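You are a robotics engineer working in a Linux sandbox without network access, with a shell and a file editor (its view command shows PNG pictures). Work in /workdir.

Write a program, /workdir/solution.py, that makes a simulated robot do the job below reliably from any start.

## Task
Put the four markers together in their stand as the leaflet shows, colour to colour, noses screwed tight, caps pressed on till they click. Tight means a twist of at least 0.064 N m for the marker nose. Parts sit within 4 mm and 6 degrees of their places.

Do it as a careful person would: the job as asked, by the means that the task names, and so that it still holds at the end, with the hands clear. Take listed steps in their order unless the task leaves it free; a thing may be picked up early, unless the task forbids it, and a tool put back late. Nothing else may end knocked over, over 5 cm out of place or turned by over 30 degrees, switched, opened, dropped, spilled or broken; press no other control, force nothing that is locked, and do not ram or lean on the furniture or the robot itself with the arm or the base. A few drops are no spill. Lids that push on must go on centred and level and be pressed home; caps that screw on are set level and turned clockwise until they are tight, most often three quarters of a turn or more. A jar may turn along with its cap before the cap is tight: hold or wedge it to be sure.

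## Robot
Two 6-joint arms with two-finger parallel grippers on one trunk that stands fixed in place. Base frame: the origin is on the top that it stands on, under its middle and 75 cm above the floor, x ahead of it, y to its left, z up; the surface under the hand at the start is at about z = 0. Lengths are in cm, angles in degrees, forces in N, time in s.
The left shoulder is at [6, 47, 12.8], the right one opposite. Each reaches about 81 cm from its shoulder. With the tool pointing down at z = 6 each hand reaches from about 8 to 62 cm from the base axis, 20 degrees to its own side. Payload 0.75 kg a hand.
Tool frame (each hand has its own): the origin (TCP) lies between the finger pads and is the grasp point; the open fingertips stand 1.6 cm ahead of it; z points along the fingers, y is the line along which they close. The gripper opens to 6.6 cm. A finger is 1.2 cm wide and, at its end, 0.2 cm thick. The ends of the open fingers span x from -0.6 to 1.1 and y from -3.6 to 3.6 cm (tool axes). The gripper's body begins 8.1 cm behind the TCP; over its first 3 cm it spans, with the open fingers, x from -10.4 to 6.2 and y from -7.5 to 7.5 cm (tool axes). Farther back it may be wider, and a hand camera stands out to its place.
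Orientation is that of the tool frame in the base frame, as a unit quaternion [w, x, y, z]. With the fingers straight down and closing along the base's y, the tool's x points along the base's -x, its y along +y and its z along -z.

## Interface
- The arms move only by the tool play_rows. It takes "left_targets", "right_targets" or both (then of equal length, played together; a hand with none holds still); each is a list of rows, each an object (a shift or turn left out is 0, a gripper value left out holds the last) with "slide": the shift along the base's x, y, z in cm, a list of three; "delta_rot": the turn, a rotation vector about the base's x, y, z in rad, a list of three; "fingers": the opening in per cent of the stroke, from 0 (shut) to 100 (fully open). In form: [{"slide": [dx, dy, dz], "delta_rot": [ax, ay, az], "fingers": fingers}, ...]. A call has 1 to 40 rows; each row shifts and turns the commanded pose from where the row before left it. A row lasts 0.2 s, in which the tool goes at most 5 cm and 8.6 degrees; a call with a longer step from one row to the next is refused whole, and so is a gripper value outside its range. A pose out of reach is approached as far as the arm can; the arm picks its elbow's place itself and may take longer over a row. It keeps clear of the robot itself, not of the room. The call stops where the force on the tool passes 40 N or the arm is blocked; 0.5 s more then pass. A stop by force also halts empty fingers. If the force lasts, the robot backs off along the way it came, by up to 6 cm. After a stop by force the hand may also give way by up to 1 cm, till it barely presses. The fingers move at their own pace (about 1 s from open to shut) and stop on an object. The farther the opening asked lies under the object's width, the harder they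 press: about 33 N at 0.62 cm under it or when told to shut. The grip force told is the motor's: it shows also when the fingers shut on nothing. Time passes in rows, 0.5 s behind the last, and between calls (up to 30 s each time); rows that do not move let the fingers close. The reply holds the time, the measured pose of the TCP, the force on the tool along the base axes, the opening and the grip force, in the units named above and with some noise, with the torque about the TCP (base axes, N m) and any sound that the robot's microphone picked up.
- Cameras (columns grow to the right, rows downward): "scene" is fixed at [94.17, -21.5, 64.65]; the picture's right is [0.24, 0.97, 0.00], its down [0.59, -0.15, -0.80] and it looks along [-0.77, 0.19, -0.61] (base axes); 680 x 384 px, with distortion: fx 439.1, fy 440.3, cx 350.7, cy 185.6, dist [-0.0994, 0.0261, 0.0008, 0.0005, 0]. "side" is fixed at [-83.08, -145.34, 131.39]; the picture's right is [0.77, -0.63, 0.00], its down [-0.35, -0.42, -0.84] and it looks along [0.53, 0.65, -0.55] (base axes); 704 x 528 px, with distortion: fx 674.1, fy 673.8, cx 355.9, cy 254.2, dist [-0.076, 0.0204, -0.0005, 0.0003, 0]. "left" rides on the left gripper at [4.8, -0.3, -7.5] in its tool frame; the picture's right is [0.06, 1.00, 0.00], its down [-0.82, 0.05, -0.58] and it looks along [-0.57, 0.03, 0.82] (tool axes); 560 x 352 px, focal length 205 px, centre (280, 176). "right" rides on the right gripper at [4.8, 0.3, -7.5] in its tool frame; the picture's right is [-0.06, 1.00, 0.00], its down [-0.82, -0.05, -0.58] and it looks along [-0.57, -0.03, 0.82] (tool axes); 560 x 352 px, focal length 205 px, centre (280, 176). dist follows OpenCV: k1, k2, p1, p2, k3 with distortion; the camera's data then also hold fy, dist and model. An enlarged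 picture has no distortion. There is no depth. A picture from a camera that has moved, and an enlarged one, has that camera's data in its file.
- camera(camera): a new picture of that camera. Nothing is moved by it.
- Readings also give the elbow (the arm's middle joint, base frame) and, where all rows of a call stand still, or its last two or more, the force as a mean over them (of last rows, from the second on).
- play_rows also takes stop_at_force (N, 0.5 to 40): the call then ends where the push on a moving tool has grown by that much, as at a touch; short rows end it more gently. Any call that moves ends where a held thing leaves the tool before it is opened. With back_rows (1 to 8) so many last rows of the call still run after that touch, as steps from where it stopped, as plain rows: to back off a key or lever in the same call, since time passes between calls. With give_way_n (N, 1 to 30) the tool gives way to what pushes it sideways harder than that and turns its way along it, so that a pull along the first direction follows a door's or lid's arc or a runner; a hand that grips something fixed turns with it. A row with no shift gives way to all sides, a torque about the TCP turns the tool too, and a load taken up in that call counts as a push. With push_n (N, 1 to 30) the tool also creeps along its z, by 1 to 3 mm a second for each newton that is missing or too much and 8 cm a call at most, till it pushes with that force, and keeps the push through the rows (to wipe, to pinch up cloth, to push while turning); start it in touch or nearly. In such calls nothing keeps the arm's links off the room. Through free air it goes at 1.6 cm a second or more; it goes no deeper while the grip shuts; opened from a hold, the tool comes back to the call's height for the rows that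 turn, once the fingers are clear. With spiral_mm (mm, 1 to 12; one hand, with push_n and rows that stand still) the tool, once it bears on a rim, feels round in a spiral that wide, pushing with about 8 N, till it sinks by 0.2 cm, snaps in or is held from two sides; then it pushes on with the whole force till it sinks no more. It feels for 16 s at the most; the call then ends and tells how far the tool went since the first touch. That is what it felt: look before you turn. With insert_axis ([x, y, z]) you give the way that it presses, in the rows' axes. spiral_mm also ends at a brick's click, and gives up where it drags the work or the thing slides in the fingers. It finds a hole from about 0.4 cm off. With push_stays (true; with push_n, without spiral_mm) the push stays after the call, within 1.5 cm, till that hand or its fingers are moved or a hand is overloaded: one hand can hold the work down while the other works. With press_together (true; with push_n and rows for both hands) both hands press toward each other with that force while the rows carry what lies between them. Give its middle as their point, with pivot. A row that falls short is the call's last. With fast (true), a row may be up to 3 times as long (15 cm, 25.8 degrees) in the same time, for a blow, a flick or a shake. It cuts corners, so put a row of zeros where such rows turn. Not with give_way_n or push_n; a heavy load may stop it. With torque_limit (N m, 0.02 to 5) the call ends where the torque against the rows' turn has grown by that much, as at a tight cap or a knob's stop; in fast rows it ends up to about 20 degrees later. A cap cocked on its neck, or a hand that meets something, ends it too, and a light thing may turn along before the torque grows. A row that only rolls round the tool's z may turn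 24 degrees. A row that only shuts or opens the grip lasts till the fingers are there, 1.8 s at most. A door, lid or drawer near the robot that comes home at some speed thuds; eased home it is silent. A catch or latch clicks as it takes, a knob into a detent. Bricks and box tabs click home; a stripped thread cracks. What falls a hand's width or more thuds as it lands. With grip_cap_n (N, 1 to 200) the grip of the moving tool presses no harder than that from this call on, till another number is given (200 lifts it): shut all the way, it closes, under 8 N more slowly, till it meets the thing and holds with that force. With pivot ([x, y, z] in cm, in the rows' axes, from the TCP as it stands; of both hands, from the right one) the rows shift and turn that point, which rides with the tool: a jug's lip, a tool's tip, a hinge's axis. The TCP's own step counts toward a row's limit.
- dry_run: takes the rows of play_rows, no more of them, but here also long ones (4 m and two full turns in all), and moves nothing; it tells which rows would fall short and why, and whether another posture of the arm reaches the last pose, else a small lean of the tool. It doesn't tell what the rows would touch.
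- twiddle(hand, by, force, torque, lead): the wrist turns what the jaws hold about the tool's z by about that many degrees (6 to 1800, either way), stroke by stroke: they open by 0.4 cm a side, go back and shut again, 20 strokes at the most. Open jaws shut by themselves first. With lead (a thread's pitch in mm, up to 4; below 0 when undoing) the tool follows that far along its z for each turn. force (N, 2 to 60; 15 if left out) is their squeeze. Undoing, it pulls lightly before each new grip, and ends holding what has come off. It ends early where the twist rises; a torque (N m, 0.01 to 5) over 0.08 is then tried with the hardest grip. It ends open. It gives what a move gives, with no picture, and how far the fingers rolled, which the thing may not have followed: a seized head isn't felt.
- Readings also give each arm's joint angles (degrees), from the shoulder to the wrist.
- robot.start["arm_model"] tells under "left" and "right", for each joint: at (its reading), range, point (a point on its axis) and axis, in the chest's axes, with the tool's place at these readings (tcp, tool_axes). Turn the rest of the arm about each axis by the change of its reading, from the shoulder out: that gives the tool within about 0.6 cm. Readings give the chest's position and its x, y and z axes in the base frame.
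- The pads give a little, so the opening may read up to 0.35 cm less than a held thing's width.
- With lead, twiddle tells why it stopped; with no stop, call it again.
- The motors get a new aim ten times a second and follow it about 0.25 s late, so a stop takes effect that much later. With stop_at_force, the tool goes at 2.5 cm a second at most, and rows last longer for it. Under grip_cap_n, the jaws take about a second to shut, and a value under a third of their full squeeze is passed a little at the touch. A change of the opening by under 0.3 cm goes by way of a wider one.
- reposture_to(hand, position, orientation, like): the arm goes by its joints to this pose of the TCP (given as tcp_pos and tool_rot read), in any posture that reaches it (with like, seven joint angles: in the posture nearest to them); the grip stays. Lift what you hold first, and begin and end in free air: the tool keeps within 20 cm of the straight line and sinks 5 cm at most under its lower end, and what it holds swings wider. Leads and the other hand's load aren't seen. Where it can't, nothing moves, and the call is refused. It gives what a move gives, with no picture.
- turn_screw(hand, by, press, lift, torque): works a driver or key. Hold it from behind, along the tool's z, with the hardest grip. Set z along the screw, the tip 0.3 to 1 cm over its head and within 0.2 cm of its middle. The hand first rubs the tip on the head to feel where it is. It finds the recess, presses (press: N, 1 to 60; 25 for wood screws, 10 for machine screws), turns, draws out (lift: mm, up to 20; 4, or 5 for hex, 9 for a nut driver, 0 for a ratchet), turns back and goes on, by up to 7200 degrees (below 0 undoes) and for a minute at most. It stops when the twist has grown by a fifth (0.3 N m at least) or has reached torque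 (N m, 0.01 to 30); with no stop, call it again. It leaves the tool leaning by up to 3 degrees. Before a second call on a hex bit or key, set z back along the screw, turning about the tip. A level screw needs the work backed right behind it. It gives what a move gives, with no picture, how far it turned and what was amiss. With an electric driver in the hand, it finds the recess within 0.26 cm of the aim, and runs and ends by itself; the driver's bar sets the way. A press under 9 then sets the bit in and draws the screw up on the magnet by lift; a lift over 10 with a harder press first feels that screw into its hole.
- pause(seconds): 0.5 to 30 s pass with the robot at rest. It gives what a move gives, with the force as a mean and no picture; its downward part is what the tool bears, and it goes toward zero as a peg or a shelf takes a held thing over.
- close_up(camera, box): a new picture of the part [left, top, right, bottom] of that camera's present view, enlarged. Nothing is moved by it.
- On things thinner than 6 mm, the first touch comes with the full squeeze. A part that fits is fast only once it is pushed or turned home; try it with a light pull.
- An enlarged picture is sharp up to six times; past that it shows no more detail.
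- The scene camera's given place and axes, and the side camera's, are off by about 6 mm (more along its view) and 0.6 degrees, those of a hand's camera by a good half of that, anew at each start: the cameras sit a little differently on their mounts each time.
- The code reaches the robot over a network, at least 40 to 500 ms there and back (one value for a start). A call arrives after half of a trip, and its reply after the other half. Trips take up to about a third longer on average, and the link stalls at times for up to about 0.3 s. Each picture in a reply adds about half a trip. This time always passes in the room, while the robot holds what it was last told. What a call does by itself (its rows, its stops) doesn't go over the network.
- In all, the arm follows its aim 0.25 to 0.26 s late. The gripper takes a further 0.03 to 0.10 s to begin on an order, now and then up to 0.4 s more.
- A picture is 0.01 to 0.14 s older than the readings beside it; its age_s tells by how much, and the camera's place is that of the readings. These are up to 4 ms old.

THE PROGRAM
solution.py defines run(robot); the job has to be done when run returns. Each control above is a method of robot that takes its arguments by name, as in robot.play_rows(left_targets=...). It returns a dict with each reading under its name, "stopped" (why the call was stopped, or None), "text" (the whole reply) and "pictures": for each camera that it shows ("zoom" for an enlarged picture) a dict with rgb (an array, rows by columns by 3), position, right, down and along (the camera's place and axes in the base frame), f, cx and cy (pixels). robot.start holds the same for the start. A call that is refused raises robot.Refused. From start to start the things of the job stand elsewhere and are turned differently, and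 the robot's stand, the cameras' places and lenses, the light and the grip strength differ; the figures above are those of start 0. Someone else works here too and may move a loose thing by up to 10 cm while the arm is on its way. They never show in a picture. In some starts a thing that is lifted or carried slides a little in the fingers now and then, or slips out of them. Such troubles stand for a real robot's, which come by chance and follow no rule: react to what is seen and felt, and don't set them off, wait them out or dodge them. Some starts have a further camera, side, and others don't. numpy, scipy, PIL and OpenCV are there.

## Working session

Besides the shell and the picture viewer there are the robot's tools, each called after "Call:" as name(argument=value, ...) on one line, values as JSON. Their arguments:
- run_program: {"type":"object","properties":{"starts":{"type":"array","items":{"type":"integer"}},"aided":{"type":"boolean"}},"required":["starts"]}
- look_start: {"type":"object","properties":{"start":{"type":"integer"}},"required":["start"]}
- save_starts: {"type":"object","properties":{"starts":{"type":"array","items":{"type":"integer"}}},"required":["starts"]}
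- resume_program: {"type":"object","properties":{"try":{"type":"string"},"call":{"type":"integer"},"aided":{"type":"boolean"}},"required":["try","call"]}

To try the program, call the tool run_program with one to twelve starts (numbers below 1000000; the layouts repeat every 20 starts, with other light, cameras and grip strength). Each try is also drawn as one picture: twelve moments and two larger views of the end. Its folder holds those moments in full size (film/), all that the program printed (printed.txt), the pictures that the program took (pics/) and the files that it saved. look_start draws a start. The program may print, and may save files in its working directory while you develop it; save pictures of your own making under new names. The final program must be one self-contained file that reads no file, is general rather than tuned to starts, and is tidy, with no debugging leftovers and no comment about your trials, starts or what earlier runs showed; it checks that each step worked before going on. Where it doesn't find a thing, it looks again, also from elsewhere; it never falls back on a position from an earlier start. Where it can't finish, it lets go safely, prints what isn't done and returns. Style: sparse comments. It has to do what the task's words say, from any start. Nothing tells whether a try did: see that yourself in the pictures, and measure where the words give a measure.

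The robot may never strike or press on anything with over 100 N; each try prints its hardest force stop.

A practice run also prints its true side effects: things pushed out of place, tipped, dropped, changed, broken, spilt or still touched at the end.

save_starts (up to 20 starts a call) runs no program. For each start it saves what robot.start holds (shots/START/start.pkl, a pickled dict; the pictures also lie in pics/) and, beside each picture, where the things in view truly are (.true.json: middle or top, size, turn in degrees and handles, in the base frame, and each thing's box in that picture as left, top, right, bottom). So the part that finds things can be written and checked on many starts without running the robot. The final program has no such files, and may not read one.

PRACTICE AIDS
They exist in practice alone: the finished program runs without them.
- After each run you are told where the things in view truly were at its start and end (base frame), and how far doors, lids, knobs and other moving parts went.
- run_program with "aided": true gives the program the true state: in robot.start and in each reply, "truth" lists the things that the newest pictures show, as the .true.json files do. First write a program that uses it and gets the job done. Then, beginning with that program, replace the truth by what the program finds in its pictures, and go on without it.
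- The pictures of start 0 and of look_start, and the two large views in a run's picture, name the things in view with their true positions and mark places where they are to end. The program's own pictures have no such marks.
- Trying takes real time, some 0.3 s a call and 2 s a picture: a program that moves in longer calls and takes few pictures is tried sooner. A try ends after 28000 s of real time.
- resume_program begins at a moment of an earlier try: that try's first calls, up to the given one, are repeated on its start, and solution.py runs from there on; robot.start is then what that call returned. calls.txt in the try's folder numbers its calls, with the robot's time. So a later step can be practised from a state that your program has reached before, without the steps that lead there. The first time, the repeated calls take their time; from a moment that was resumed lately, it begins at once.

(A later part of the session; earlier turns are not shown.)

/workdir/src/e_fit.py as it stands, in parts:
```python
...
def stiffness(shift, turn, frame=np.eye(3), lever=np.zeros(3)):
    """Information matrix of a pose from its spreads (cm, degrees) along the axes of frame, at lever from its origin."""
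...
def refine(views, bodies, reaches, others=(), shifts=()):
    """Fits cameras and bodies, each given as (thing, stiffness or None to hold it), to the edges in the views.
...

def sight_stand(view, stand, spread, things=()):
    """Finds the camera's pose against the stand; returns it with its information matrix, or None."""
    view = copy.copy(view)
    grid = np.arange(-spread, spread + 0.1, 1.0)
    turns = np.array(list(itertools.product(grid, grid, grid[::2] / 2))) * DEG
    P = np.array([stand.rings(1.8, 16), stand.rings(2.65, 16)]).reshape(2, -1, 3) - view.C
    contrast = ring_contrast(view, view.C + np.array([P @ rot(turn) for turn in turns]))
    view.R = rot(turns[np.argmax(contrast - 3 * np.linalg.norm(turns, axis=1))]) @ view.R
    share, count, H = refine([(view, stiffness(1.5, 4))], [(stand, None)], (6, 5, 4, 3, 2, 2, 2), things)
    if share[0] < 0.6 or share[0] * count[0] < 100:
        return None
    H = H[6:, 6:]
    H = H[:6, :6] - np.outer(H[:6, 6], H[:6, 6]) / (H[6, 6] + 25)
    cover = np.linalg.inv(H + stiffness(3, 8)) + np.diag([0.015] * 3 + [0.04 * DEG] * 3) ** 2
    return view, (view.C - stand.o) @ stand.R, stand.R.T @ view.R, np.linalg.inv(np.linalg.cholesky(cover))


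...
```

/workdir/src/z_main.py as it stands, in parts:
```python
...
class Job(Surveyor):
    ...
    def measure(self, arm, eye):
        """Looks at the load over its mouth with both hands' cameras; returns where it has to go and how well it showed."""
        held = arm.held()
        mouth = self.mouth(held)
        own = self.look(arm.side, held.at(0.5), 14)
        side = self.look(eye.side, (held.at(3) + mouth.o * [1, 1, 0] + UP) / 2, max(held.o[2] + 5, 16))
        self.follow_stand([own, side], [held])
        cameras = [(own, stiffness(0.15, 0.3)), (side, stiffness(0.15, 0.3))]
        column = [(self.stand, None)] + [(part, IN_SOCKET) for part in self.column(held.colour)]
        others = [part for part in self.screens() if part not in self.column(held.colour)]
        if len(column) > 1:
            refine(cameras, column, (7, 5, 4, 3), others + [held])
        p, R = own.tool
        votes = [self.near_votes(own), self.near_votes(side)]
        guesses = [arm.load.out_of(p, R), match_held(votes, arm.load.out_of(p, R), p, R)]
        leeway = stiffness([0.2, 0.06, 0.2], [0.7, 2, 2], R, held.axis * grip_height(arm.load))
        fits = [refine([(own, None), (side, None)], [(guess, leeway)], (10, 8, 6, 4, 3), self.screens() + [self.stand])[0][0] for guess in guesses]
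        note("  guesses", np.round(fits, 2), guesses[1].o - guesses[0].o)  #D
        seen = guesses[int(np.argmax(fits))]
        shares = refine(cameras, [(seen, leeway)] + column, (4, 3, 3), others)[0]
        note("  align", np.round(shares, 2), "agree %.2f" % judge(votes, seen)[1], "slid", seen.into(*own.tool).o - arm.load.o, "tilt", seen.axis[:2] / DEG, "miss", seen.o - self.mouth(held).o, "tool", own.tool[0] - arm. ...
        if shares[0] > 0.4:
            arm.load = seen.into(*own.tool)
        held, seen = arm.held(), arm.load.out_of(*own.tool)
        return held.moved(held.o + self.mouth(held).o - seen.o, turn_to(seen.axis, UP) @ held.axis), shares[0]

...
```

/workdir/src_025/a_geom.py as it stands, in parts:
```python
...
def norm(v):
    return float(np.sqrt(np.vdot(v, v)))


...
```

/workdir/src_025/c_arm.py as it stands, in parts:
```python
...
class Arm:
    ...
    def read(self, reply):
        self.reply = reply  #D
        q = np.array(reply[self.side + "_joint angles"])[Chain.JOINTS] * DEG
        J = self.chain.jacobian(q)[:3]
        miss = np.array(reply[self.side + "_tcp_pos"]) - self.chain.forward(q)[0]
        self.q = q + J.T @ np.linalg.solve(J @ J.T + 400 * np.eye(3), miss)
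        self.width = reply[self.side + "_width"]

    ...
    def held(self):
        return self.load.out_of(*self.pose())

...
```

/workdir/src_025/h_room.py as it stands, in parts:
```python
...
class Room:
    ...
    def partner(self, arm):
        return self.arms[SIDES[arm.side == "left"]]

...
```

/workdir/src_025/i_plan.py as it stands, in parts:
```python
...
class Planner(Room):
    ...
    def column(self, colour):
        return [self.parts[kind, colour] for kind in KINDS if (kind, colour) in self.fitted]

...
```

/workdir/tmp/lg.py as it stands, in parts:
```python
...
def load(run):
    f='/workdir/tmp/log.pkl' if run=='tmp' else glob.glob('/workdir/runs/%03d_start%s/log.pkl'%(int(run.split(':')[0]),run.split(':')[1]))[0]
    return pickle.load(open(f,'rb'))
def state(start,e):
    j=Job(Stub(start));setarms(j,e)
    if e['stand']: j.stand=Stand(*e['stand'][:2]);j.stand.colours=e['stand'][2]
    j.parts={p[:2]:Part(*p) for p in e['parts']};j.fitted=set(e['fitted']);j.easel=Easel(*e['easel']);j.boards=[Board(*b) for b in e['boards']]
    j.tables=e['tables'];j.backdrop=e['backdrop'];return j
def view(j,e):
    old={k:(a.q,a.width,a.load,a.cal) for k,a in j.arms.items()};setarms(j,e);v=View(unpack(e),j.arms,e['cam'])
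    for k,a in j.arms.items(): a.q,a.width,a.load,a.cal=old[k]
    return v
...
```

```bash
cd /workdir; cat tmp/dev.py | head -60; cat src/d_view.py; cat src/i_plan.py
```

```text
import pickle,types,glob,sys,time,json,os
sys.path.insert(0,'/workdir/tmp')
from mont import mont
for f in sorted(glob.glob('/workdir/src/[a-z]_*.py')): exec(compile(open(f).read(),f,'exec'))
np.set_printoptions(precision=2,suppress=True,linewidth=190)
def draw(view,bodies,scale=1,col=(0,255,255),gain=1.0,things=()):
    im=cv2.resize(np.clip(view.img[...,::-1]*gain,0,255).astype(np.uint8),None,fx=scale,fy=scale,interpolation=cv2.INTER_CUBIC)
    for b in bodies:
        P=b.outline(view.C)[0];uv=view.project(P);ok=view.inside(uv);P,uv=P[ok],uv[ok]
        if not len(P): continue
        fm=~view.sees(P,[o for o in list(bodies)+list(things) if o is not b])
        for u,m in zip(uv,fm):
            u=tuple(int(x) for x in ((u+.5)*scale-.5).round())
            if scale>1.5: cv2.circle(im,u,1,(255,0,255) if m else col,-1)
            else: im[u[1],u[0]]=(255,0,255) if m else col
    return im
def truths(s):
    seen={}
    for f in glob.glob(f'/workdir/shots/{s%20}/pics/*.true.json'):
        for t in json.load(open(f))['things']: seen[(t['name'],tuple(t['centre']))]=t
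    return list(seen.values())
class Stub:
    class Refused(Exception): pass
    def __init__(s,start): s.start=start
def unpack(e):
    p=dict(e['pic']);p['rgb']=cv2.imdecode(p['rgb'],1);return p
def setarms(j,e,cal=True):
    for k,a in j.arms.items():
        d=e['arms'][k];a.q=d['q'].copy();a.width=d['width']
        if cal: a.cal=d['cal'].copy()
        a.load=d['load'] and Part(*d['load'])
def survey(n,run='017'):
    start,log=pickle.load(open(f'/workdir/runs/{run}_start{n}/log.pkl','rb'))
    j=Room(Stub(start));V=[]
    for e in log:
        setarms(j,e);V.append(View(unpack(e),j.arms,e['cam']))
    f=f'/workdir/tmp/cal_{run}_{n}.pkl'
    if os.path.exists(f):
        cl,cr,o,R=pickle.load(open(f,'rb'));j.arms['left'].cal=cl;j.arms['right'].cal=cr;j.stand=Stand(o,heading(R[:,0]))
    else:
        j.stand=st=find_stand(V[0],FIXTURES) or find_stand(V[1],FIXTURES)
        for spread in(8,1):
            S=[sight_stand(v,st,spread) for v in V[2:]];S=[x for x in S if x]
            calibrate(j.arms,st,S)
            for v in V:v.update()
        pickle.dump((j.arms['left'].cal,j.arms['right'].cal,st.o,st.R),open(f,'wb'))
    for v in V:v.update()
    j.truth=start['truth']
    return j,V
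STARTS=[100,101,103,104,106,108,110,112,114,117,118,119]
def note(*a): print(*a)


# ---------------------------------------------------------------- pictures

def tints(img):
    """How surely each pixel shows each of the COLOURS, in a picture divided by the table's colour."""
    top = np.maximum(np.maximum(img[..., 0], img[..., 1]), img[..., 2])
    low = np.minimum(np.minimum(img[..., 0], img[..., 1]), img[..., 2])
    second = img[..., 0] + img[..., 1] + img[..., 2] - top - low
    lead = ((top - second) / (top + 0.1))[..., None] * (img == top[..., None])
    colours = np.clip((lead - np.float32([0.14, 0.07, 0.13])) / 0.16, 0, 1)
    return np.dstack([colours, np.clip((0.58 - top) / 0.25, 0, 1) * (1 - np.minimum(colours.sum(-1), 1))])


class View:
    """A picture with its camera's pose and lens, and the robot's bodies as they stood in it."""

    def __init__(self, picture, arms, camera):
        self.camera, self.arm = camera, arms.get(camera)
        self.img = cv2.GaussianBlur(picture["rgb"].astype(np.float32), (0, 0), 0.6)
        self.size = np.array(self.img.shape[1::-1])
        self.f = np.array([picture["f"], picture.get("fy", picture["f"])], float)
        self.centre = np.array([picture["cx"], picture["cy"]]) - 0.5
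        self.dist = np.array(picture["dist"], float) if picture.get("dist") is not None else None
        self.C, self.R = np.array(picture["position"], float), camera_axes(picture)
        self.others = [(arm, arm.q, arm.width) for arm in arms.values() if arm is not self.arm]
        arm = self.arm
        if arm:
            self.q, self.width = arm.q.copy(), arm.width
            R, weight = self.R @ arm.eye_axes.T, np.array([1, 1, 1, 60, 60, 60.0])
            for _ in range(2):
                p0, R0 = arm.chain.forward(self.q)
                J = arm.chain.jacobian(self.q) * weight[:, None]
                miss = np.r_[self.C - arm.eye_shift - R @ arm.eye - p0, rotvec(R @ R0.T)] * weight
                self.q += np.linalg.solve(J.T @ J + np.eye(6), J.T @ miss)
        self.update()

    def update(self):
        self.screens = [Balls(arm.balls(q, width)) for arm, q, width in self.others]
        if self.arm:
            self.C, self.R = self.arm.camera_pose(self.q)
            p, R = self.arm.pose(self.q)
            self.grasp = (p - self.C) @ self.R, self.R.T @ R

    @property
    def tool(self):
        return self.C + self.R @ self.grasp[0], self.R @ self.grasp[1]

    def project(self, X):
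        Y = (np.asarray(X) - self.C) @ self.R
        u = Y[..., :2] / np.maximum(Y[..., 2:], 1e-3)
        if self.dist is not None:
            k1, k2, p1, p2, k3 = self.dist
            x, y = u[..., 0], u[..., 1]
            r = np.minimum(x * x + y * y, 1.5)
            g = 1 + r * (k1 + r * (k2 + r * k3))
            u = np.stack([x * g + 2 * p1 * x * y + p2 * (r + 2 * x * x), y * g + p1 * (r + 2 * y * y) + 2 * p2 * x * y], -1)
        return u * self.f + self.centre

    def rays(self, uv):
        u = (np.asarray(uv, float) - self.centre) / self.f
        if self.dist is not None:
            u = cv2.undistortPoints(u.reshape(-1, 1, 2), np.eye(3), self.dist).reshape(u.shape)
        return unit(np.concatenate([u, np.ones_like(u[..., :1])], -1) @ self.R.T)

    def inside(self, uv, margin=2):
        return np.all((uv >= margin) & (uv <= self.size - 1 - margin), -1)

    def sample(self, uv, img=None):
        img = self.img if img is None else img
        flat = np.asarray(uv, np.float32).reshape(-1, 2)
        pad = np.zeros((-len(flat) % 1024 + 1024, 2), np.float32)
        out = cv2.remap(img, np.vstack([flat, pad]).reshape(-1, 1024, 2), None, cv2.INTER_LINEAR, borderMode=cv2.BORDER_REPLICATE)
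        return out.reshape((-1,) + img.shape[2:])[:len(flat)].reshape(uv.shape[:-1] + img.shape[2:])

    def behind_fingers(self, P):
        p, R = self.tool
        eye, d = (self.C - p) @ R, unit(P - self.C) @ R
        hit = np.zeros(len(P), bool)
        for x in (-2.5, -1.5, -0.6, 0.0, 0.5, 1.0, 1.5, 2.1, 2.8):
            t = (x - eye[0]) / np.minimum(d[:, 0], -1e-3)
            inner, back = np.abs(eye[1] + t * d[:, 1]) - self.width / 2, 1.8 - eye[2] - t * d[:, 2]
            hit |= ((back > 0) & (x > -0.1 - 0.48 * back) & (x < 1.05 + 0.3 * back)
                    & (inner > -0.15) & (inner < 0.5 + 0.6 * back))
        return hit

    def sees(self, P, things=(), margin=3):
        """Which points lie in the picture and behind neither the robot nor the things."""
        seen = self.inside(self.project(P), margin)
        if self.arm:
            seen[seen] = ~self.behind_fingers(P[seen])
        for thing in self.screens + list(things):
            seen[seen] = ~thing.blocks(self.C, P[seen])
        return seen

    def cover(self, P):
        """The pixels inside the hull of the points."""
        mask = np.zeros(self.img.shape[:2], np.uint8)
        if np.all((P - self.C) @ self.R[:, 2] > 1):
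            cv2.fillConvexPoly(mask, cv2.convexHull(np.round(self.project(P)).astype(np.int32)), 1)
        return mask > 0


# ---------------------------------------------------------------- choosing grips, viewpoints and spare places

LEANS = {0: 0, 15: 0.2, 28: 0.8, 40: 1.6, 52: 2.6, 66: 4.2, -48: 5, 90: 4.2, 110: 4.8, 128: 5.5}     # degrees: cost
HOVER = 1.5                                     # over the mouth, for the last look before going in


def gripped(part, h, lean, pinch=PINCH):
    """The part in the tool frame, pinched at the height h with the tool leaning from its axis."""
    axis = attitude(0, lean)[2]
    return part.moved(pinch - h * axis, axis)


def grip_height(load):
    return (PINCH - load.o) @ load.axis


def opening_for(part):
    return 2 * part.radius + 1.5


def standoff(load):
    """How far back along its axis the tool is well clear of the part."""
    return 3.8 - load.hull()[:, 2].min()


def tool_pose(load, target, spin):
    """The tool's pose that has its load at the target, turned by spin about the target's axis."""
    y = unit(np.array([0, 1, 0]) - load.axis[1] * load.axis)
    e = level(0) if target.upright else -UP
    e = unit(e - (e @ target.axis) * target.axis)
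    R = np.array([e, np.cross(target.axis, e), target.axis]).T @ rot_z(spin) @ np.array([np.cross(y, load.axis), y, load.axis])
    return target.o - R @ load.o, R


def crowding(gaps):
    """Cost of each pose from the gaps around the arm's balls; infinite where they are too small."""
    finger = np.arange(gaps.shape[-1]) < 2 * len(FINGER)
    cost = (np.maximum(1 - gaps / np.where(finger, 1.5, 3.0), 0) ** 2 * np.where(finger, 1.0, 2.0)).sum(-1)
    return np.where((gaps > np.where(finger, 0.0, 0.6)).all(-1), cost, np.inf)


class Planner(Room):
    def __init__(self, robot):
        super().__init__(robot)
        self.fitted = set()                     # the parts that are in the stand

    def column(self, colour):
        return [self.parts[kind, colour] for kind in KINDS if (kind, colour) in self.fitted]

    def socket(self, colour):
        return self.stand.socket(self.stand.colours.index(colour))

    def square_up(self):
        """Puts the fitted parts where the stand holds them."""
        for key in self.fitted:
            part = self.parts[key]
            z = Stand.TOP + part.shape["seat"] if part.tall else part.o[2]
            self.parts[key] = part.moved([*self.socket(part.colour)[:2], z], part.axis if part.askew else UP)

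    def on_axis(self, colour, z):
        """The point at that height on the axis of a marker, or of its socket."""
        column = self.column(colour)
        if not column:
            return np.r_[self.socket(colour)[:2], z]
        guide = column[2] if len(column) > 2 and z > column[2].o[2] and not column[2].askew else column[0]
        return guide.at((z - guide.o[2]) / guide.axis[2])

    def seat(self, part):
        return part.moved(self.on_axis(part.colour, Stand.TOP + part.shape["seat"]))

    def mouth(self, part):
        """The part upright, with its foot level with the top of what it goes into or onto."""
        below = SHAPES["nose" if part.kind == "cap" else "barrel"]
        z = Stand.TOP if part.kind == "barrel" else Stand.TOP + below["seat"] + below["profile"][-1][0]
        return part.moved([*self.on_axis(part.colour, min(z, 13))[:2], z])

    def release(self, load):
        """Where the load is let go: the fingers cannot follow a cartridge into its barrel."""
        if load.kind != "cartridge":
            return self.seat(load)
        return self.mouth(load).raised(1.3 + 0.5 * abs(load.axis[0]) - grip_height(load))

    def first_hover(self, load):
        """A height over the mouth at which the load clears the other markers."""
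        return {"barrel": 7.7 if self.fitted else 3.0, "nose": 5.5}.get(load.kind, 3.0)

    def best_spin(self, arm, load, target, rise, skip=()):
        """Cost and spin of the best way to have the load at the target, with room to back off and to lift; or None."""
        back, options = standoff(load), []
        for spin in np.arange(0, 360, 15) * DEG if arm.reach(target.o) < 85 else []:
            p, R = tool_pose(load, target, spin)
            if R[2, 2] > -0.3 or abs(R[2, 1]) > 0.3:
                continue
            path = []
            for away in (UP * rise, 0, -back * R[:, 2]):
                q = arm.solve(p + away, R)
                if q is None or path and np.abs(q - path[-1]).max() > 45 * DEG:
                    break
                path.append(q)
            else:
                options.append((max(map(arm.strain, path)) + 8 * R[2, 1] ** 2, spin, path))
        if not options:
            return None
        gaps = self.gaps(arm, [q for option in options for q in option[2]], opening_for(load), self.things(skip))
        costs = crowding(gaps).reshape(-1, 3).max(1) + [option[0] for option in options]
        return (costs.min(), options[costs.argmin()][1]) if np.isfinite(costs.min()) else None

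    def way_in(self, arm, load, skip=()):
        release = self.release(load)
        return self.best_spin(arm, load, release, self.mouth(load).o[2] + self.first_hover(load) - release.o[2], skip)

    def grips(self, part, skip=()):
        """The ways to take hold of a part, as cost, arm, load and spin, the cheapest first."""
        found = []
        for arm, lean, (k, h) in itertools.product(self.arms.values(), LEANS, enumerate(part.shape["grips"])):
            load = gripped(part, h, lean * DEG)
            way = self.best_spin(arm, load, part, 3.5, [part, *skip])
            if way:
                found.append((way[0] + 0.4 * k + LEANS[lean], arm, load, way[1]))
        return sorted(found, key=lambda grip: grip[0])

    def direct(self, grips, skip=()):
        """The best of the grips with which the part can go straight into the stand, or None."""
        best = None
        for cost, arm, load, spin in grips:
            if best and cost > best[0]:
                break
            way = self.way_in(arm, load, skip)
            if way and (best is None or cost + way[0] < best[0]):
                best = cost + way[0], arm, load, spin
        return best

    def spare_places(self, part, skip):
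        """Poses in which the part could rest on the free table, the roomiest first."""
        spots = table_grid(2.0, 0.5, (12, -38), (48, 34)).reshape(-1, 3)
        room = np.min([thing.distance(spots) for thing in self.things(skip)], 0)
        cost = np.maximum(8 - room, 0) + 0.12 * np.linalg.norm(spots[:, :2] - [24, 0], axis=1)
        chosen = []
        for k in np.argsort(cost):
            if len(chosen) < 10 and room[k] > 3.5 and all(norm(spots[k] - spots[i]) > 7 for i in chosen):
                chosen.append(k)
        yield from (part.standing(spots[k]) for k in chosen)
        for k, yaw in itertools.product(chosen[:5], np.arange(0, 360, 45) * DEG):
            if room[k] > part.length / 2 + 2:
                yield part.lying(spots[k], yaw)

    def detour(self, part, grips, limit=np.inf):
        """A grip and a spare place from which the part can then go into the stand: cost, grip, place and spin there."""
        best, tried = None, 0
        for rest in self.spare_places(part, [part]):
            ways = [(grip, self.best_spin(grip[1], grip[2], rest, 3.5, [part])) for grip in grips[:8]]
            ways = [(grip[0] + way[0], grip, way[1]) for grip, way in ways if way]
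            onward = ways and self.direct(self.grips(rest, [part]), [part])
            if onward:
                cost, grip, spin = min(ways, key=lambda way: way[0])
                cost = max(cost, onward[0])
                if cost < limit:
                    best, limit = (cost, grip, rest, spin), cost
                tried += 1
                if tried == 4:
                    break
        return best

    def vantage(self, eyes, at, shown, bias, busy=(), skip=(), near=22):
        """Sends one of the hands to a side view of the points shown and returns it; bias gives the cost of each heading."""
        options, clear = [], []
        for eye, yaw, far, rise, off in itertools.product(eyes, np.arange(0, 360, 15) * DEG, (1, 1.4, 1.9),
                                                          (22 * DEG, 38 * DEG), (14 * DEG, 32 * DEG)):
            R = attitude(yaw, np.pi / 2 - rise - off)
            C = at - near * far * (level(yaw) * np.cos(rise) - UP * np.sin(rise))
            q = eye.solve(C - R @ eye.eye, R) if bias(yaw) < 9 else None
            if q is not None:
                options.append((bias(yaw) + 2 * far + rise + off + 0.5 * eye.strain(q) + 0.3 * np.abs(q - eye.q).max(), eye, q, C))
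        for cost, eye, q, C in sorted(options, key=lambda option: option[0]):
            if len(clear) > 5 and cost > clear[5][0]:
                break
            other = self.partner(eye)
            poses = list(busy) or [other.q]
            if self.clearance(eye, [q], 6.6, self.things() + [other.body(pose) for pose in poses])[0] > 2:
                screens = [Balls(other.balls(pose, other.width)[2 * len(FINGER):]) for pose in poses] + self.things(skip)
                beyond = at + (at - C) * at[2] / (C[2] - at[2])
                dark = max(np.any([thing.blocks(beyond, shown) for thing in FIXTURES], 0).mean(), beyond[0] < -5)
                clear.append((cost + 12 * np.any([thing.blocks(C, shown) for thing in screens], 0).mean() + 2 * dark, eye, q))
                clear.sort(key=lambda option: option[0])
        for _, eye, q in clear[:6]:
            if self.move(eye, q, 6.6):
                return eye
        return None

    def strokes(self, nose):
        """The best arm and grip for screwing the nose, with the spins from which and to which a stroke turns."""
        best = np.inf, None
        for arm, lean in itertools.product(self.arms.values(), np.array([0, 12, 24, 36]) * DEG):
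            load = gripped(nose, nose.shape["grips"][0], lean, PINCH - [0.15, 0, 0])
            most = 150 if lean == 0 else 80
            spins = arm.radial(nose.o) + np.arange(most, -most - 1, -10) * DEG
            path = [arm.solve(*tool_pose(load, nose.raised(0.8), spin)) for spin in spins]
            costs = np.full(len(path), np.inf)
            for k, q in enumerate(path):
                if q is not None and (k == 0 or path[k - 1] is None or np.abs(q - path[k - 1]).max() < 25 * DEG):
                    low = arm.solve(*tool_pose(load, self.seat(nose), spins[k]))
                    gaps = self.gaps(arm, [q if low is None else low], opening_for(nose), self.things(self.column(nose.colour)))
                    costs[k] = crowding(gaps)[0] + arm.strain(q * [1, 1, 1, 1, 1, 0])
            for a, b in itertools.combinations(range(len(path)), 2):
                cost = costs[a:b + 1].max() + 36 / (b - a) + lean / (15 * DEG)
                p, R = tool_pose(load, nose.raised(0.8), (spins[a] + spins[b]) / 2) if cost < best[0] else (None, None)
                if p is not None and b - a > 3 and arm.solve(p - standoff(load) * R[:, 2], R) is not None:
                    best = cost, (arm, load, spins[a], spins[b])
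        if best[1] is None:
            raise Trouble("no hand can turn the %s" % nose)
        return best[1]
```

```bash
cd /workdir; cp -r src src_028; python3 - <<'E'
import re
p='src/e_fit.py';s=open(p).read()
s=s.replace('''def sight_stand(view, stand, spread, things=()):''','''def outline_shift(view, bodies, things):
    """The camera's shift across its view from which most of the bodies' outlines can be matched."""
    def matched(shift):
        trial = [(copy.copy(view), stiffness(0.25, 0.35))]
        shares, counts, _ = refine(trial, [(body, None) for body in bodies], (7, 5, 3), things, [shift])
        return np.dot(shares, counts) / max(sum(counts), 1) - 0.1 * norm(shift)

    return max(np.array(list(itertools.product((0, -0.3, 0.3), repeat=2))) @ view.R[:, :2].T, key=matched)


def sight_stand(view, stand, spread, things=()):''')
open(p,'w').write(s)
p='src/z_main.py';s=open(p).read()
s=s.replace('''            refine(cameras, column, (7, 5, 4, 3), others + [held])
''','''            shift = outline_shift(own, self.column(held.colour), others + [self.stand, held])
            note("  shift", shift @ own.R)  #D
            refine(cameras, column, (7, 5, 4, 3), others + [held], [shift])
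''')
open(p,'w').write(s)
E
cat > tmp/e13.py <<'E'
# replay of measure(): e13.py PROB run:start ...
from lg import *
import re,dev
OUT=[]
def note(*a): OUT.append(a)
dev.note=note
os_=dev.outline_shift
rng=np.random.default_rng(0);res=[]
for r in sys.argv[2:]:
    start,log=load(r);L=open('/workdir/runs/%03d_start%s/notes.txt'%(int(r.split(':')[0]),r.split(':')[1])).read().split('\n')
    for l in L:
        m=re.search(r' p(\d+)   align \[([^\]]*)\]',l)
        if not m: continue
        i=int(m[1]);old=[float(x) for x in m[2].split()]
        if len(old)<3 or min(old[0],old[2]+0.05)>0.68 and rng.random()>float(sys.argv[1]): continue
        row=[]
        for mode in('old','new'):
            j=state(start,log[i-1]);vs=[view(j,log[k]) for k in(i-1,i)];it=iter(vs);j.look=lambda *a:next(it)
            arm=j.arms[log[i-1]['cam']];eye=j.partner(arm);name=str(arm.load)
            dev.outline_shift=os_ if mode=='new' else lambda *a:np.zeros(3)
            t=time.time();aim,sh=j.measure(arm,eye);t=time.time()-t
            al=OUT[-1];row.append((al[1],al[8],[o[1] for o in OUT if o[0]=='  shift'][-1]))
        d=row[1][1]-row[0][1];res.append([row[0][0][0],row[1][0][0],row[0][0][2],row[1][0][2],norm(d)])
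        if norm(d)>0.03 or row[1][0][0]<0.62: print(r,i,name,row[0][0],row[1][0],'miss',row[0][1],row[1][1],'shift',row[1][2][:2],'%.1fs'%t,flush=True)
res=np.array(res);print(len(res),res.mean(0),np.percentile(res[:,4],[50,90,99]))
E
cd tmp; timeout 570 python3 e13.py 0.1 28:509 28:514 28:502 28:504 25:409 25:416 28:511 | cut -c1-200
```

```text
28:509 134 black nose [0.69 1.   0.8  0.68] [0.82 1.   0.81 0.81] miss [-0.04 -0.19  5.35] [-0.26 -0.16  5.15] shift [ 0.3 -0.3] 1.0s
28:509 136 black nose [0.58 0.92 0.78 0.76] [0.79 0.92 0.87 0.81] miss [-0.16 -0.01  1.51] [-0.12 -0.    1.17] shift [-0.  -0.3] 1.4s
28:509 138 black nose [0.58 0.97 0.63 0.54] [0.75 0.97 0.79 0.95] miss [-0.17  0.02  1.58] [-0.3   0.1   1.27] shift [ 0.3 -0.3] 1.4s
28:509 140 black nose [0.56 0.97 0.47 0.  ] [0.62 0.96 0.7  0.  ] miss [ 0.33 -0.16  0.28] [-0.19  0.1   0.28] shift [0.3 0. ] 1.2s
28:509 142 black nose [0.6  0.99 0.61 0.49] [0.71 0.99 0.83 0.9 ] miss [-0.    0.03  1.27] [-0.18  0.13  1.01] shift [ 0.3 -0.3] 1.5s
28:509 144 black nose [0.64 0.96 0.54 0.  ] [0.64 0.97 0.81 0.  ] miss [ 0.3  -0.16  0.1 ] [-0.04  0.01 -0.01] shift [ 0.3 -0.3] 1.0s
28:509 148 black nose [0.58 0.85 0.79 0.  ] [0.58 0.85 0.79 0.  ] miss [-0.04  0.25  0.14] [-0.04  0.25  0.14] shift [0. 0.] 1.0s
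28:509 150 black nose [0.58 0.98 0.56 0.19] [0.67 0.98 0.59 0.21] miss [0.08 0.26 1.34] [-0.04  0.23  1.38] shift [-0.  -0.3] 1.2s
28:509 152 black nose [0.61 0.94 0.74 0.  ] [0.74 0.89 0.75 0.  ] miss [-0.1  -0.17  0.15] [-0.08 -0.05 -0.19] shift [-0.  -0.3] 1.0s
28:509 154 black nose [0.51 0.99 0.52 0.33] [0.52 0.99 0.55 0.34] miss [ 0.06 -0.05  1.38] [-0.02 -0.2   1.45] shift [0.3 0. ] 1.4s
28:509 156 black nose [0.56 0.96 0.42 0.27] [0.68 0.98 0.47 0.57] miss [0.08 0.03 1.94] [-0.05  0.07  1.7 ] shift [ 0.3 -0.3] 1.1s
28:509 158 black nose [0.52 0.95 0.73 0.  ] [0.7  0.97 0.73 0.  ] miss [0.   0.28 0.2 ] [-0.06  0.03 -0.08] shift [ 0.3 -0.3] 1.0s
28:509 160 black nose [0.73 0.97 0.52 0.17] [0.72 0.97 0.5  0.22] miss [ 0.05 -0.53  1.46] [ 0.05 -0.5   1.43] shift [0.3 0. ] 1.0s
28:509 162 black nose [0.49 0.97 0.47 0.3 ] [0.7  0.96 0.58 0.3 ] miss [ 0.22 -0.39  1.54] [ 0.04 -0.18  1.41] shift [ 0.3 -0.3] 1.0s
28:509 164 black nose [0.56 0.96 0.41 0.6 ] [0.77 0.97 0.52 0.33] miss [ 0.19 -0.26  1.65] [-0.    0.    1.39] shift [ 0.3 -0.3] 1.6s
28:509 166 black nose [0.48 0.97 0.54 0.  ] [0.7  0.97 0.76 0.  ] miss [0.17 0.08 0.11] [-0.    0.28 -0.09] shift [ 0.3 -0.3] 1.6s
28:509 168 black nose [0.59 0.87 0.45 0.34] [0.65 0.88 0.51 0.37] miss [ 0.23 -0.31  1.48] [-0.02  0.08  1.44] shift [0.3 0. ] 1.0s
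28:509 170 black nose [0.53 0.94 0.7  0.  ] [0.7  0.96 0.81 0.  ] miss [ 0.14 -0.08  0.13] [-0.06  0.17 -0.1 ] shift [ 0.3 -0.3] 1.1s
28:509 172 black nose [0.59 0.9  0.4  0.51] [0.72 0.89 0.57 0.4 ] miss [ 0.17 -0.02  1.56] [-0.04  0.24  1.37] shift [ 0.3 -0.3] 1.1s
28:509 174 black nose [0.57 0.93 0.62 0.  ] [0.65 0.93 0.79 0.  ] miss [ 0.26 -0.33  0.05] [-0.07  0.2  -0.08] shift [ 0.3 -0.3] 1.2s
28:514 87 black nose [0.55 0.97 0.86 0.68] [0.67 0.97 0.86 0.78] miss [-0.48  0.51  5.51] [-0.48  0.09  5.37] shift [-0.  -0.3] 1.5s
28:514 89 black nose [0.62 0.94 0.73 0.71] [0.61 0.94 0.73 0.82] miss [-0.33  0.69  5.52] [0.01 0.18 5.18] shift [-0.3 -0.3] 1.3s
28:514 93 black nose [0.58 0.84 0.62 0.84] [0.87 0.86 0.81 0.96] miss [-0.21  0.84  1.3 ] [0.05 0.   1.15] shift [-0.3 -0.3] 1.4s
28:514 95 black nose [0.55 0.97 0.67 0.73] [0.8  0.97 0.75 0.73] miss [-0.09  0.41  1.98] [0.01 0.01 1.71] shift [-0.  -0.3] 1.7s
25:409 72 black nose [0.6  0.98 0.77 0.61] [0.81 0.99 0.86 0.95] miss [-0.37 -0.13  5.73] [-0.6  -0.12  5.62] shift [ 0.3 -0.3] 1.4s
25:409 74 black nose [0.71 0.92 0.82 0.64] [0.85 0.94 0.85 0.82] miss [-0.43  0.41  5.43] [-0.45  0.39  5.26] shift [ 0.  -0.3] 1.1s
25:416 136 black nose [0.58 0.99 0.84 0.97] [0.58 0.99 0.84 0.97] miss [-0.05 -0.02  1.47] [-0.05 -0.02  1.47] shift [0. 0.] 1.5s
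25:416 138 black nose [0.6  1.   0.83 0.  ] [0.6  1.   0.83 0.  ] miss [ 0.    0.04 -0.27] [ 0.    0.04 -0.27] shift [0. 0.] 1.4s
52 [0.69 0.75 0.69 0.74 0.18] [0.02 0.46 0.79]
```

```bash
cd /workdir; python3 - <<'E'
p='src/e_fit.py';s=open(p).read()
s=s.replace("itertools.product((0, -0.3, 0.3), repeat=2))) @ view.R[:, :2].T, key=matched)","itertools.product(np.linspace(-0.7, 0.7, 5), repeat=2))) @ view.R[:, :2].T, key=matched)")
open(p,'w').write(s)
p='src/z_main.py';s=open(p).read()
s=s.replace("outline_shift(own, self.column(held.colour), others + [self.stand, held])","outline_shift(own, [thing for thing, _ in column], others + [held])")
open(p,'w').write(s)
E
cd tmp; timeout 570 python3 e13.py 0.1 28:509 28:514 28:502 28:504 25:409 25:416 28:511 | cut -c1-200
```

```text
28:509 134 black nose [0.69 1.   0.8  0.68] [0.59 1.   0.8  0.71] miss [-0.04 -0.19  5.35] [-0.04 -0.19  5.55] shift [-0.35  0.35] 1.5s
28:509 136 black nose [0.58 0.92 0.78 0.76] [0.79 0.92 0.86 0.78] miss [-0.16 -0.01  1.51] [-0.12 -0.    1.17] shift [-0.   -0.35] 2.1s
28:509 138 black nose [0.58 0.97 0.63 0.54] [0.75 0.97 0.79 0.92] miss [-0.17  0.02  1.58] [-0.3   0.1   1.27] shift [ 0.35 -0.35] 2.2s
28:509 140 black nose [0.56 0.97 0.47 0.  ] [0.72 0.94 0.8  0.  ] miss [ 0.33 -0.16  0.28] [-0.18  0.09 -0.05] shift [ 0.35 -0.35] 2.4s
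28:509 142 black nose [0.6  0.99 0.61 0.49] [0.72 0.99 0.81 0.9 ] miss [-0.    0.03  1.27] [-0.18  0.13  1.  ] shift [ 0.35 -0.35] 2.2s
28:509 144 black nose [0.64 0.96 0.54 0.  ] [0.69 0.97 0.78 0.  ] miss [ 0.3  -0.16  0.1 ] [-0.05  0.01 -0.1 ] shift [ 0.35 -0.35] 1.9s
28:509 146 black nose [0.65 0.97 0.41 0.57] [0.64 0.97 0.59 0.27] miss [-0.09  0.17  1.68] [-0.09  0.17  1.38] shift [-0.   -0.35] 2.2s
28:509 148 black nose [0.58 0.85 0.79 0.  ] [0.58 0.85 0.79 0.  ] miss [-0.04  0.25  0.14] [-0.04  0.25  0.14] shift [0. 0.] 2.3s
28:509 150 black nose [0.58 0.98 0.56 0.19] [0.67 0.98 0.57 0.19] miss [0.08 0.26 1.34] [-0.03  0.24  1.38] shift [-0.   -0.35] 2.0s
28:509 152 black nose [0.61 0.94 0.74 0.  ] [0.7  0.94 0.66 0.  ] miss [-0.1  -0.17  0.15] [-0.09 -0.07 -0.16] shift [-0.   -0.35] 1.9s
28:509 154 black nose [0.51 0.99 0.52 0.33] [0.62 0.94 0.61 0.54] miss [ 0.06 -0.05  1.38] [ 0.01 -0.19  0.69] shift [-0.  -0.7] 2.0s
28:509 156 black nose [0.56 0.96 0.42 0.27] [0.71 0.97 0.58 0.24] miss [0.08 0.03 1.94] [-0.01 -0.15  1.49] shift [ 0.35 -0.7 ] 2.1s
28:509 158 black nose [0.52 0.95 0.73 0.  ] [0.7  0.97 0.72 0.  ] miss [0.   0.28 0.2 ] [-0.06  0.02 -0.09] shift [ 0.35 -0.35] 2.0s
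28:509 160 black nose [0.73 0.97 0.52 0.17] [0.62 0.97 0.5  0.25] miss [ 0.05 -0.53  1.46] [ 0.   -0.35  1.47] shift [0.35 0.  ] 2.6s
28:509 162 black nose [0.49 0.97 0.47 0.3 ] [0.68 0.97 0.59 0.3 ] miss [ 0.22 -0.39  1.54] [ 0.03 -0.16  1.42] shift [0.35 0.  ] 2.1s
28:509 164 black nose [0.56 0.96 0.41 0.6 ] [0.76 0.97 0.52 0.37] miss [ 0.19 -0.26  1.65] [ 0.   -0.02  1.39] shift [ 0.35 -0.35] 2.2s
28:509 166 black nose [0.48 0.97 0.54 0.  ] [0.7  0.97 0.75 0.  ] miss [0.17 0.08 0.11] [-0.    0.28 -0.1 ] shift [ 0.35 -0.35] 3.0s
28:509 168 black nose [0.59 0.87 0.45 0.34] [0.65 0.88 0.51 0.35] miss [ 0.23 -0.31  1.48] [-0.02  0.08  1.44] shift [0.35 0.  ] 3.2s
28:509 170 black nose [0.53 0.94 0.7  0.  ] [0.63 0.93 0.86 0.  ] miss [ 0.14 -0.08  0.13] [-0.04  0.18  0.12] shift [0.35 0.  ] 3.0s
28:509 172 black nose [0.59 0.9  0.4  0.51] [0.72 0.88 0.57 0.4 ] miss [ 0.17 -0.02  1.56] [-0.04  0.24  1.37] shift [ 0.35 -0.35] 3.1s
28:509 174 black nose [0.57 0.93 0.62 0.  ] [0.65 0.93 0.79 0.  ] miss [ 0.26 -0.33  0.05] [-0.07  0.19 -0.09] shift [ 0.35 -0.35] 2.8s
28:514 87 black nose [0.55 0.97 0.86 0.68] [0.57 0.97 0.87 0.68] miss [-0.48  0.51  5.51] [-0.72  0.46  5.52] shift [0.35 0.  ] 2.3s
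28:514 89 black nose [0.62 0.94 0.73 0.71] [0.61 0.94 0.73 0.82] miss [-0.33  0.69  5.52] [0.01 0.19 5.18] shift [-0.   -0.35] 2.2s
28:514 93 black nose [0.58 0.84 0.62 0.84] [0.86 0.86 0.81 0.96] miss [-0.21  0.84  1.3 ] [0.05 0.   1.15] shift [-0.   -0.35] 2.6s
28:514 95 black nose [0.55 0.97 0.67 0.73] [0.8  0.97 0.75 0.73] miss [-0.09  0.41  1.98] [0.01 0.01 1.71] shift [-0.   -0.35] 2.7s
25:409 72 black nose [0.6  0.98 0.77 0.61] [0.81 0.98 0.86 0.95] miss [-0.37 -0.13  5.73] [-0.6  -0.12  5.62] shift [ 0.35 -0.35] 3.1s
25:409 74 black nose [0.71 0.92 0.82 0.64] [0.85 0.94 0.84 0.81] miss [-0.43  0.41  5.43] [-0.45  0.39  5.26] shift [ 0.   -0.35] 1.8s
25:416 136 black nose [0.58 0.99 0.84 0.97] [0.58 0.99 0.84 0.97] miss [-0.05 -0.02  1.47] [-0.05 -0.02  1.47] shift [0. 0.] 3.3s
25:416 138 black nose [0.6  1.   0.83 0.  ] [0.6  1.   0.83 0.  ] miss [ 0.    0.04 -0.27] [ 0.    0.04 -0.27] shift [0. 0.] 2.5s
52 [0.69 0.75 0.69 0.74 0.2 ] [0.07 0.5  0.8 ]
```

```bash
cd /workdir/tmp; grep -h "stock\|calibration" ../runs/028_start509/notes.txt | cut -c1-900; ls e*.py; python3 - <<'E'
from lg import *
start,log=load('28:509')
print([(i,e['cam']) for i,e in enumerate(log[:24])])
e=log[24];print([(p[0],p[1],p[2].round(1).tolist()) for p in e['parts'] if p[0] in('nose','cap')]);print(e['easel'],e['boards'])
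E
```

```text
  58.4 #41 p18 calibration [3.  2.7 1.8 3.1 3.9 5.3 3.6 4.7 3.3 4.1 3.2 4.2 4.8 5.3] [32.45  6.84  3.7 ]
  58.4 #41 p18 calibration [2.8 2.4 1.8 3.2 3.7 5.4 3.5 5.1 3.9 4.  3.3 3.5 4.7 4.8 3.7] [32.42  6.88  3.7 ]
  58.4 #42 p19 stock [50.37  8.12  0.7 ] [array([34.8, 25.6,  0. ]), array([ 34.4, -21.2,   0. ])] [] []
 516.2 #344 p85 stock [50.38  8.14  0.7 ] [array([34.4, 25.6,  0. ]), array([ 34.4, -21.2,   0. ])] [] [('black barrel', [42.3, 7.2, 5.5]), ('red barrel', [35.7, 6.6, 5.5]), ('blue barrel', [29.2, 5.9, 5.5]), ('green barrel', [22.6, 5.3, 5.5]), ('black cartridge', [42.3, 7.2, 6.4]), ('red cartridge', [35.7, 6.6, 6.4]), ('blue cartridge', [29.2, 5.9, 6.4]), ('green cartridge', [22.6, 5.3, 6.4]), ('black cap', [52.0, -22.5, 2.0]), ('black nose', [40.7, -22.2, 3.8])]
 597.5 #391 p100 stock [50.37  8.14  0.7 ] [array([34.4, 25.6,  0. ]), array([ 34.4, -21.2,   0. ])] [] [('black barrel', [42.3, 7.2, 5.5]), ('red barrel', [35.7, 6.6, 5.5]), ('blue barrel', [29.2, 5.9, 5.5]), ('green barrel', [22.6, 5.3, 5.5]), ('black cartridge', [42.3, 7.2, 6.4]), ('red cartridge', [35.7, 6.6, 6.4]), ('blue cartridge', [29.2, 5.9, 6.4]), ('green cartridge', [22.6, 5.3, 6.4]), ('black nose', [46.9, -11.4, 1.1])]
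1565.0 #977 p187 stock [50.37  8.14  0.7 ] [array([34.8, 25.6,  0. ]), array([ 34.8, -21.2,   0. ])] [] [('black barrel', [42.3, 7.2, 5.5]), ('red barrel', [35.7, 6.6, 5.5]), ('blue barrel', [29.2, 5.9, 5.5]), ('green barrel', [22.6, 5.3, 5.5]), ('black cartridge', [42.3, 7.2, 6.4]), ('red cartridge', [35.7, 6.6, 6.4]), ('blue cartridge', [29.2, 5.9, 6.4]), ('green cartridge', [22.6, 5.3, 6.4]), ('red nose', [35.7, 6.6, 12.4]), ('blue nose', [29.2, 5.9, 12.4]), ('green nose', [22.6, 5.3, 12.4]), ('blue cap', [37.7, -8.4, 2.0]), ('black cap', [28.4, -5.9, 1.2]), ('black nose', [52.1, -22.6, 3.0])]
1636.2 #1017 p201 stock [50.34  8.16  0.7 ] [array([34.8, 25.6,  0. ]), array([ 34.4, -21.2,   0. ])] [] [('black barrel', [42.3, 7.2, 5.5]), ('red barrel', [35.7, 6.6, 5.5]), ('blue barrel', [29.2, 5.9, 5.5]), ('green barrel', [22.6, 5.3, 5.5]), ('black cartridge', [42.3, 7.2, 6.4]), ('red cartridge', [35.7, 6.6, 6.4]), ('blue cartridge', [29.2, 5.9, 6.4]), ('green cartridge', [22.6, 5.3, 6.4]), ('red nose', [35.7, 6.6, 12.4]), ('blue nose', [29.2, 5.9, 12.4]), ('green nose', [22.6, 5.3, 12.4]), ('black cap', [52.1, -22.2, 2.0]), ('black nose', [29.3, -5.4, 1.1])]
1702.1 #1053 p215 stock [50.3   8.14  0.7 ] [array([34.4, 25.6,  0. ]), array([ 34.8, -21.2,   0. ])] [] [('black barrel', [42.3, 7.2, 5.5]), ('red barrel', [35.7, 6.6, 5.5]), ('blue barrel', [29.1, 5.9, 5.5]), ('green barrel', [22.6, 5.3, 5.5]), ('black cartridge', [42.3, 7.2, 6.4]), ('red cartridge', [35.7, 6.6, 6.4]), ('blue cartridge', [29.1, 5.9, 6.4]), ('green cartridge', [22.6, 5.3, 6.4]), ('red nose', [35.7, 6.6, 12.4]), ('blue nose', [29.1, 5.9, 12.4]), ('green nose', [22.6, 5.3, 12.4]), ('black nose', [55.0, 49.7, 1.1])]
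e1.py
e10.py
e11.py
e12.py
e13.py
e2.py
e3.py
e4.py
e5.py
e6.py
e7.py
e8.py
e9.py
em.py
[(0, 'scene'), (1, 'left'), (2, 'left'), (3, 'left'), (4, 'left'), (5, 'left'), (6, 'left'), (7, 'left'), (8, 'left'), (9, 'left'), (10, 'right'), (11, 'right'), (12, 'right'), (13, 'right'), (14, 'right'), (15, 'right'), (16, 'right'), (17, 'right'), (18, 'right'), (19, 'scene'), (20, 'left'), (21, 'left'), (22, 'right'), (23, 'left')]
[('nose', 'red', [41.4, -7.1, 0.0]), ('cap', 'red', [19.8, -10.0, 0.0]), ('nose', 'green', [18.0, -22.9, 0.0]), ('cap', 'green', [31.8, -35.7, 0.0]), ('cap', 'blue', [36.3, -6.7, 0.0]), ('nose', 'blue', [35.2, -19.7, 0.8]), ('cap', 'black', [40.5, -22.3, 0.8]), ('nose', 'black', [52.7, -22.1, 0.0])]
(array([50.37,  8.12,  0.7 ]), -0.034526378521209794) [(array([34.8, 25.6,  0. ]), 0.0, True), (array([ 34.4, -21.2,   0. ]), 0.0, np.False_)]
```

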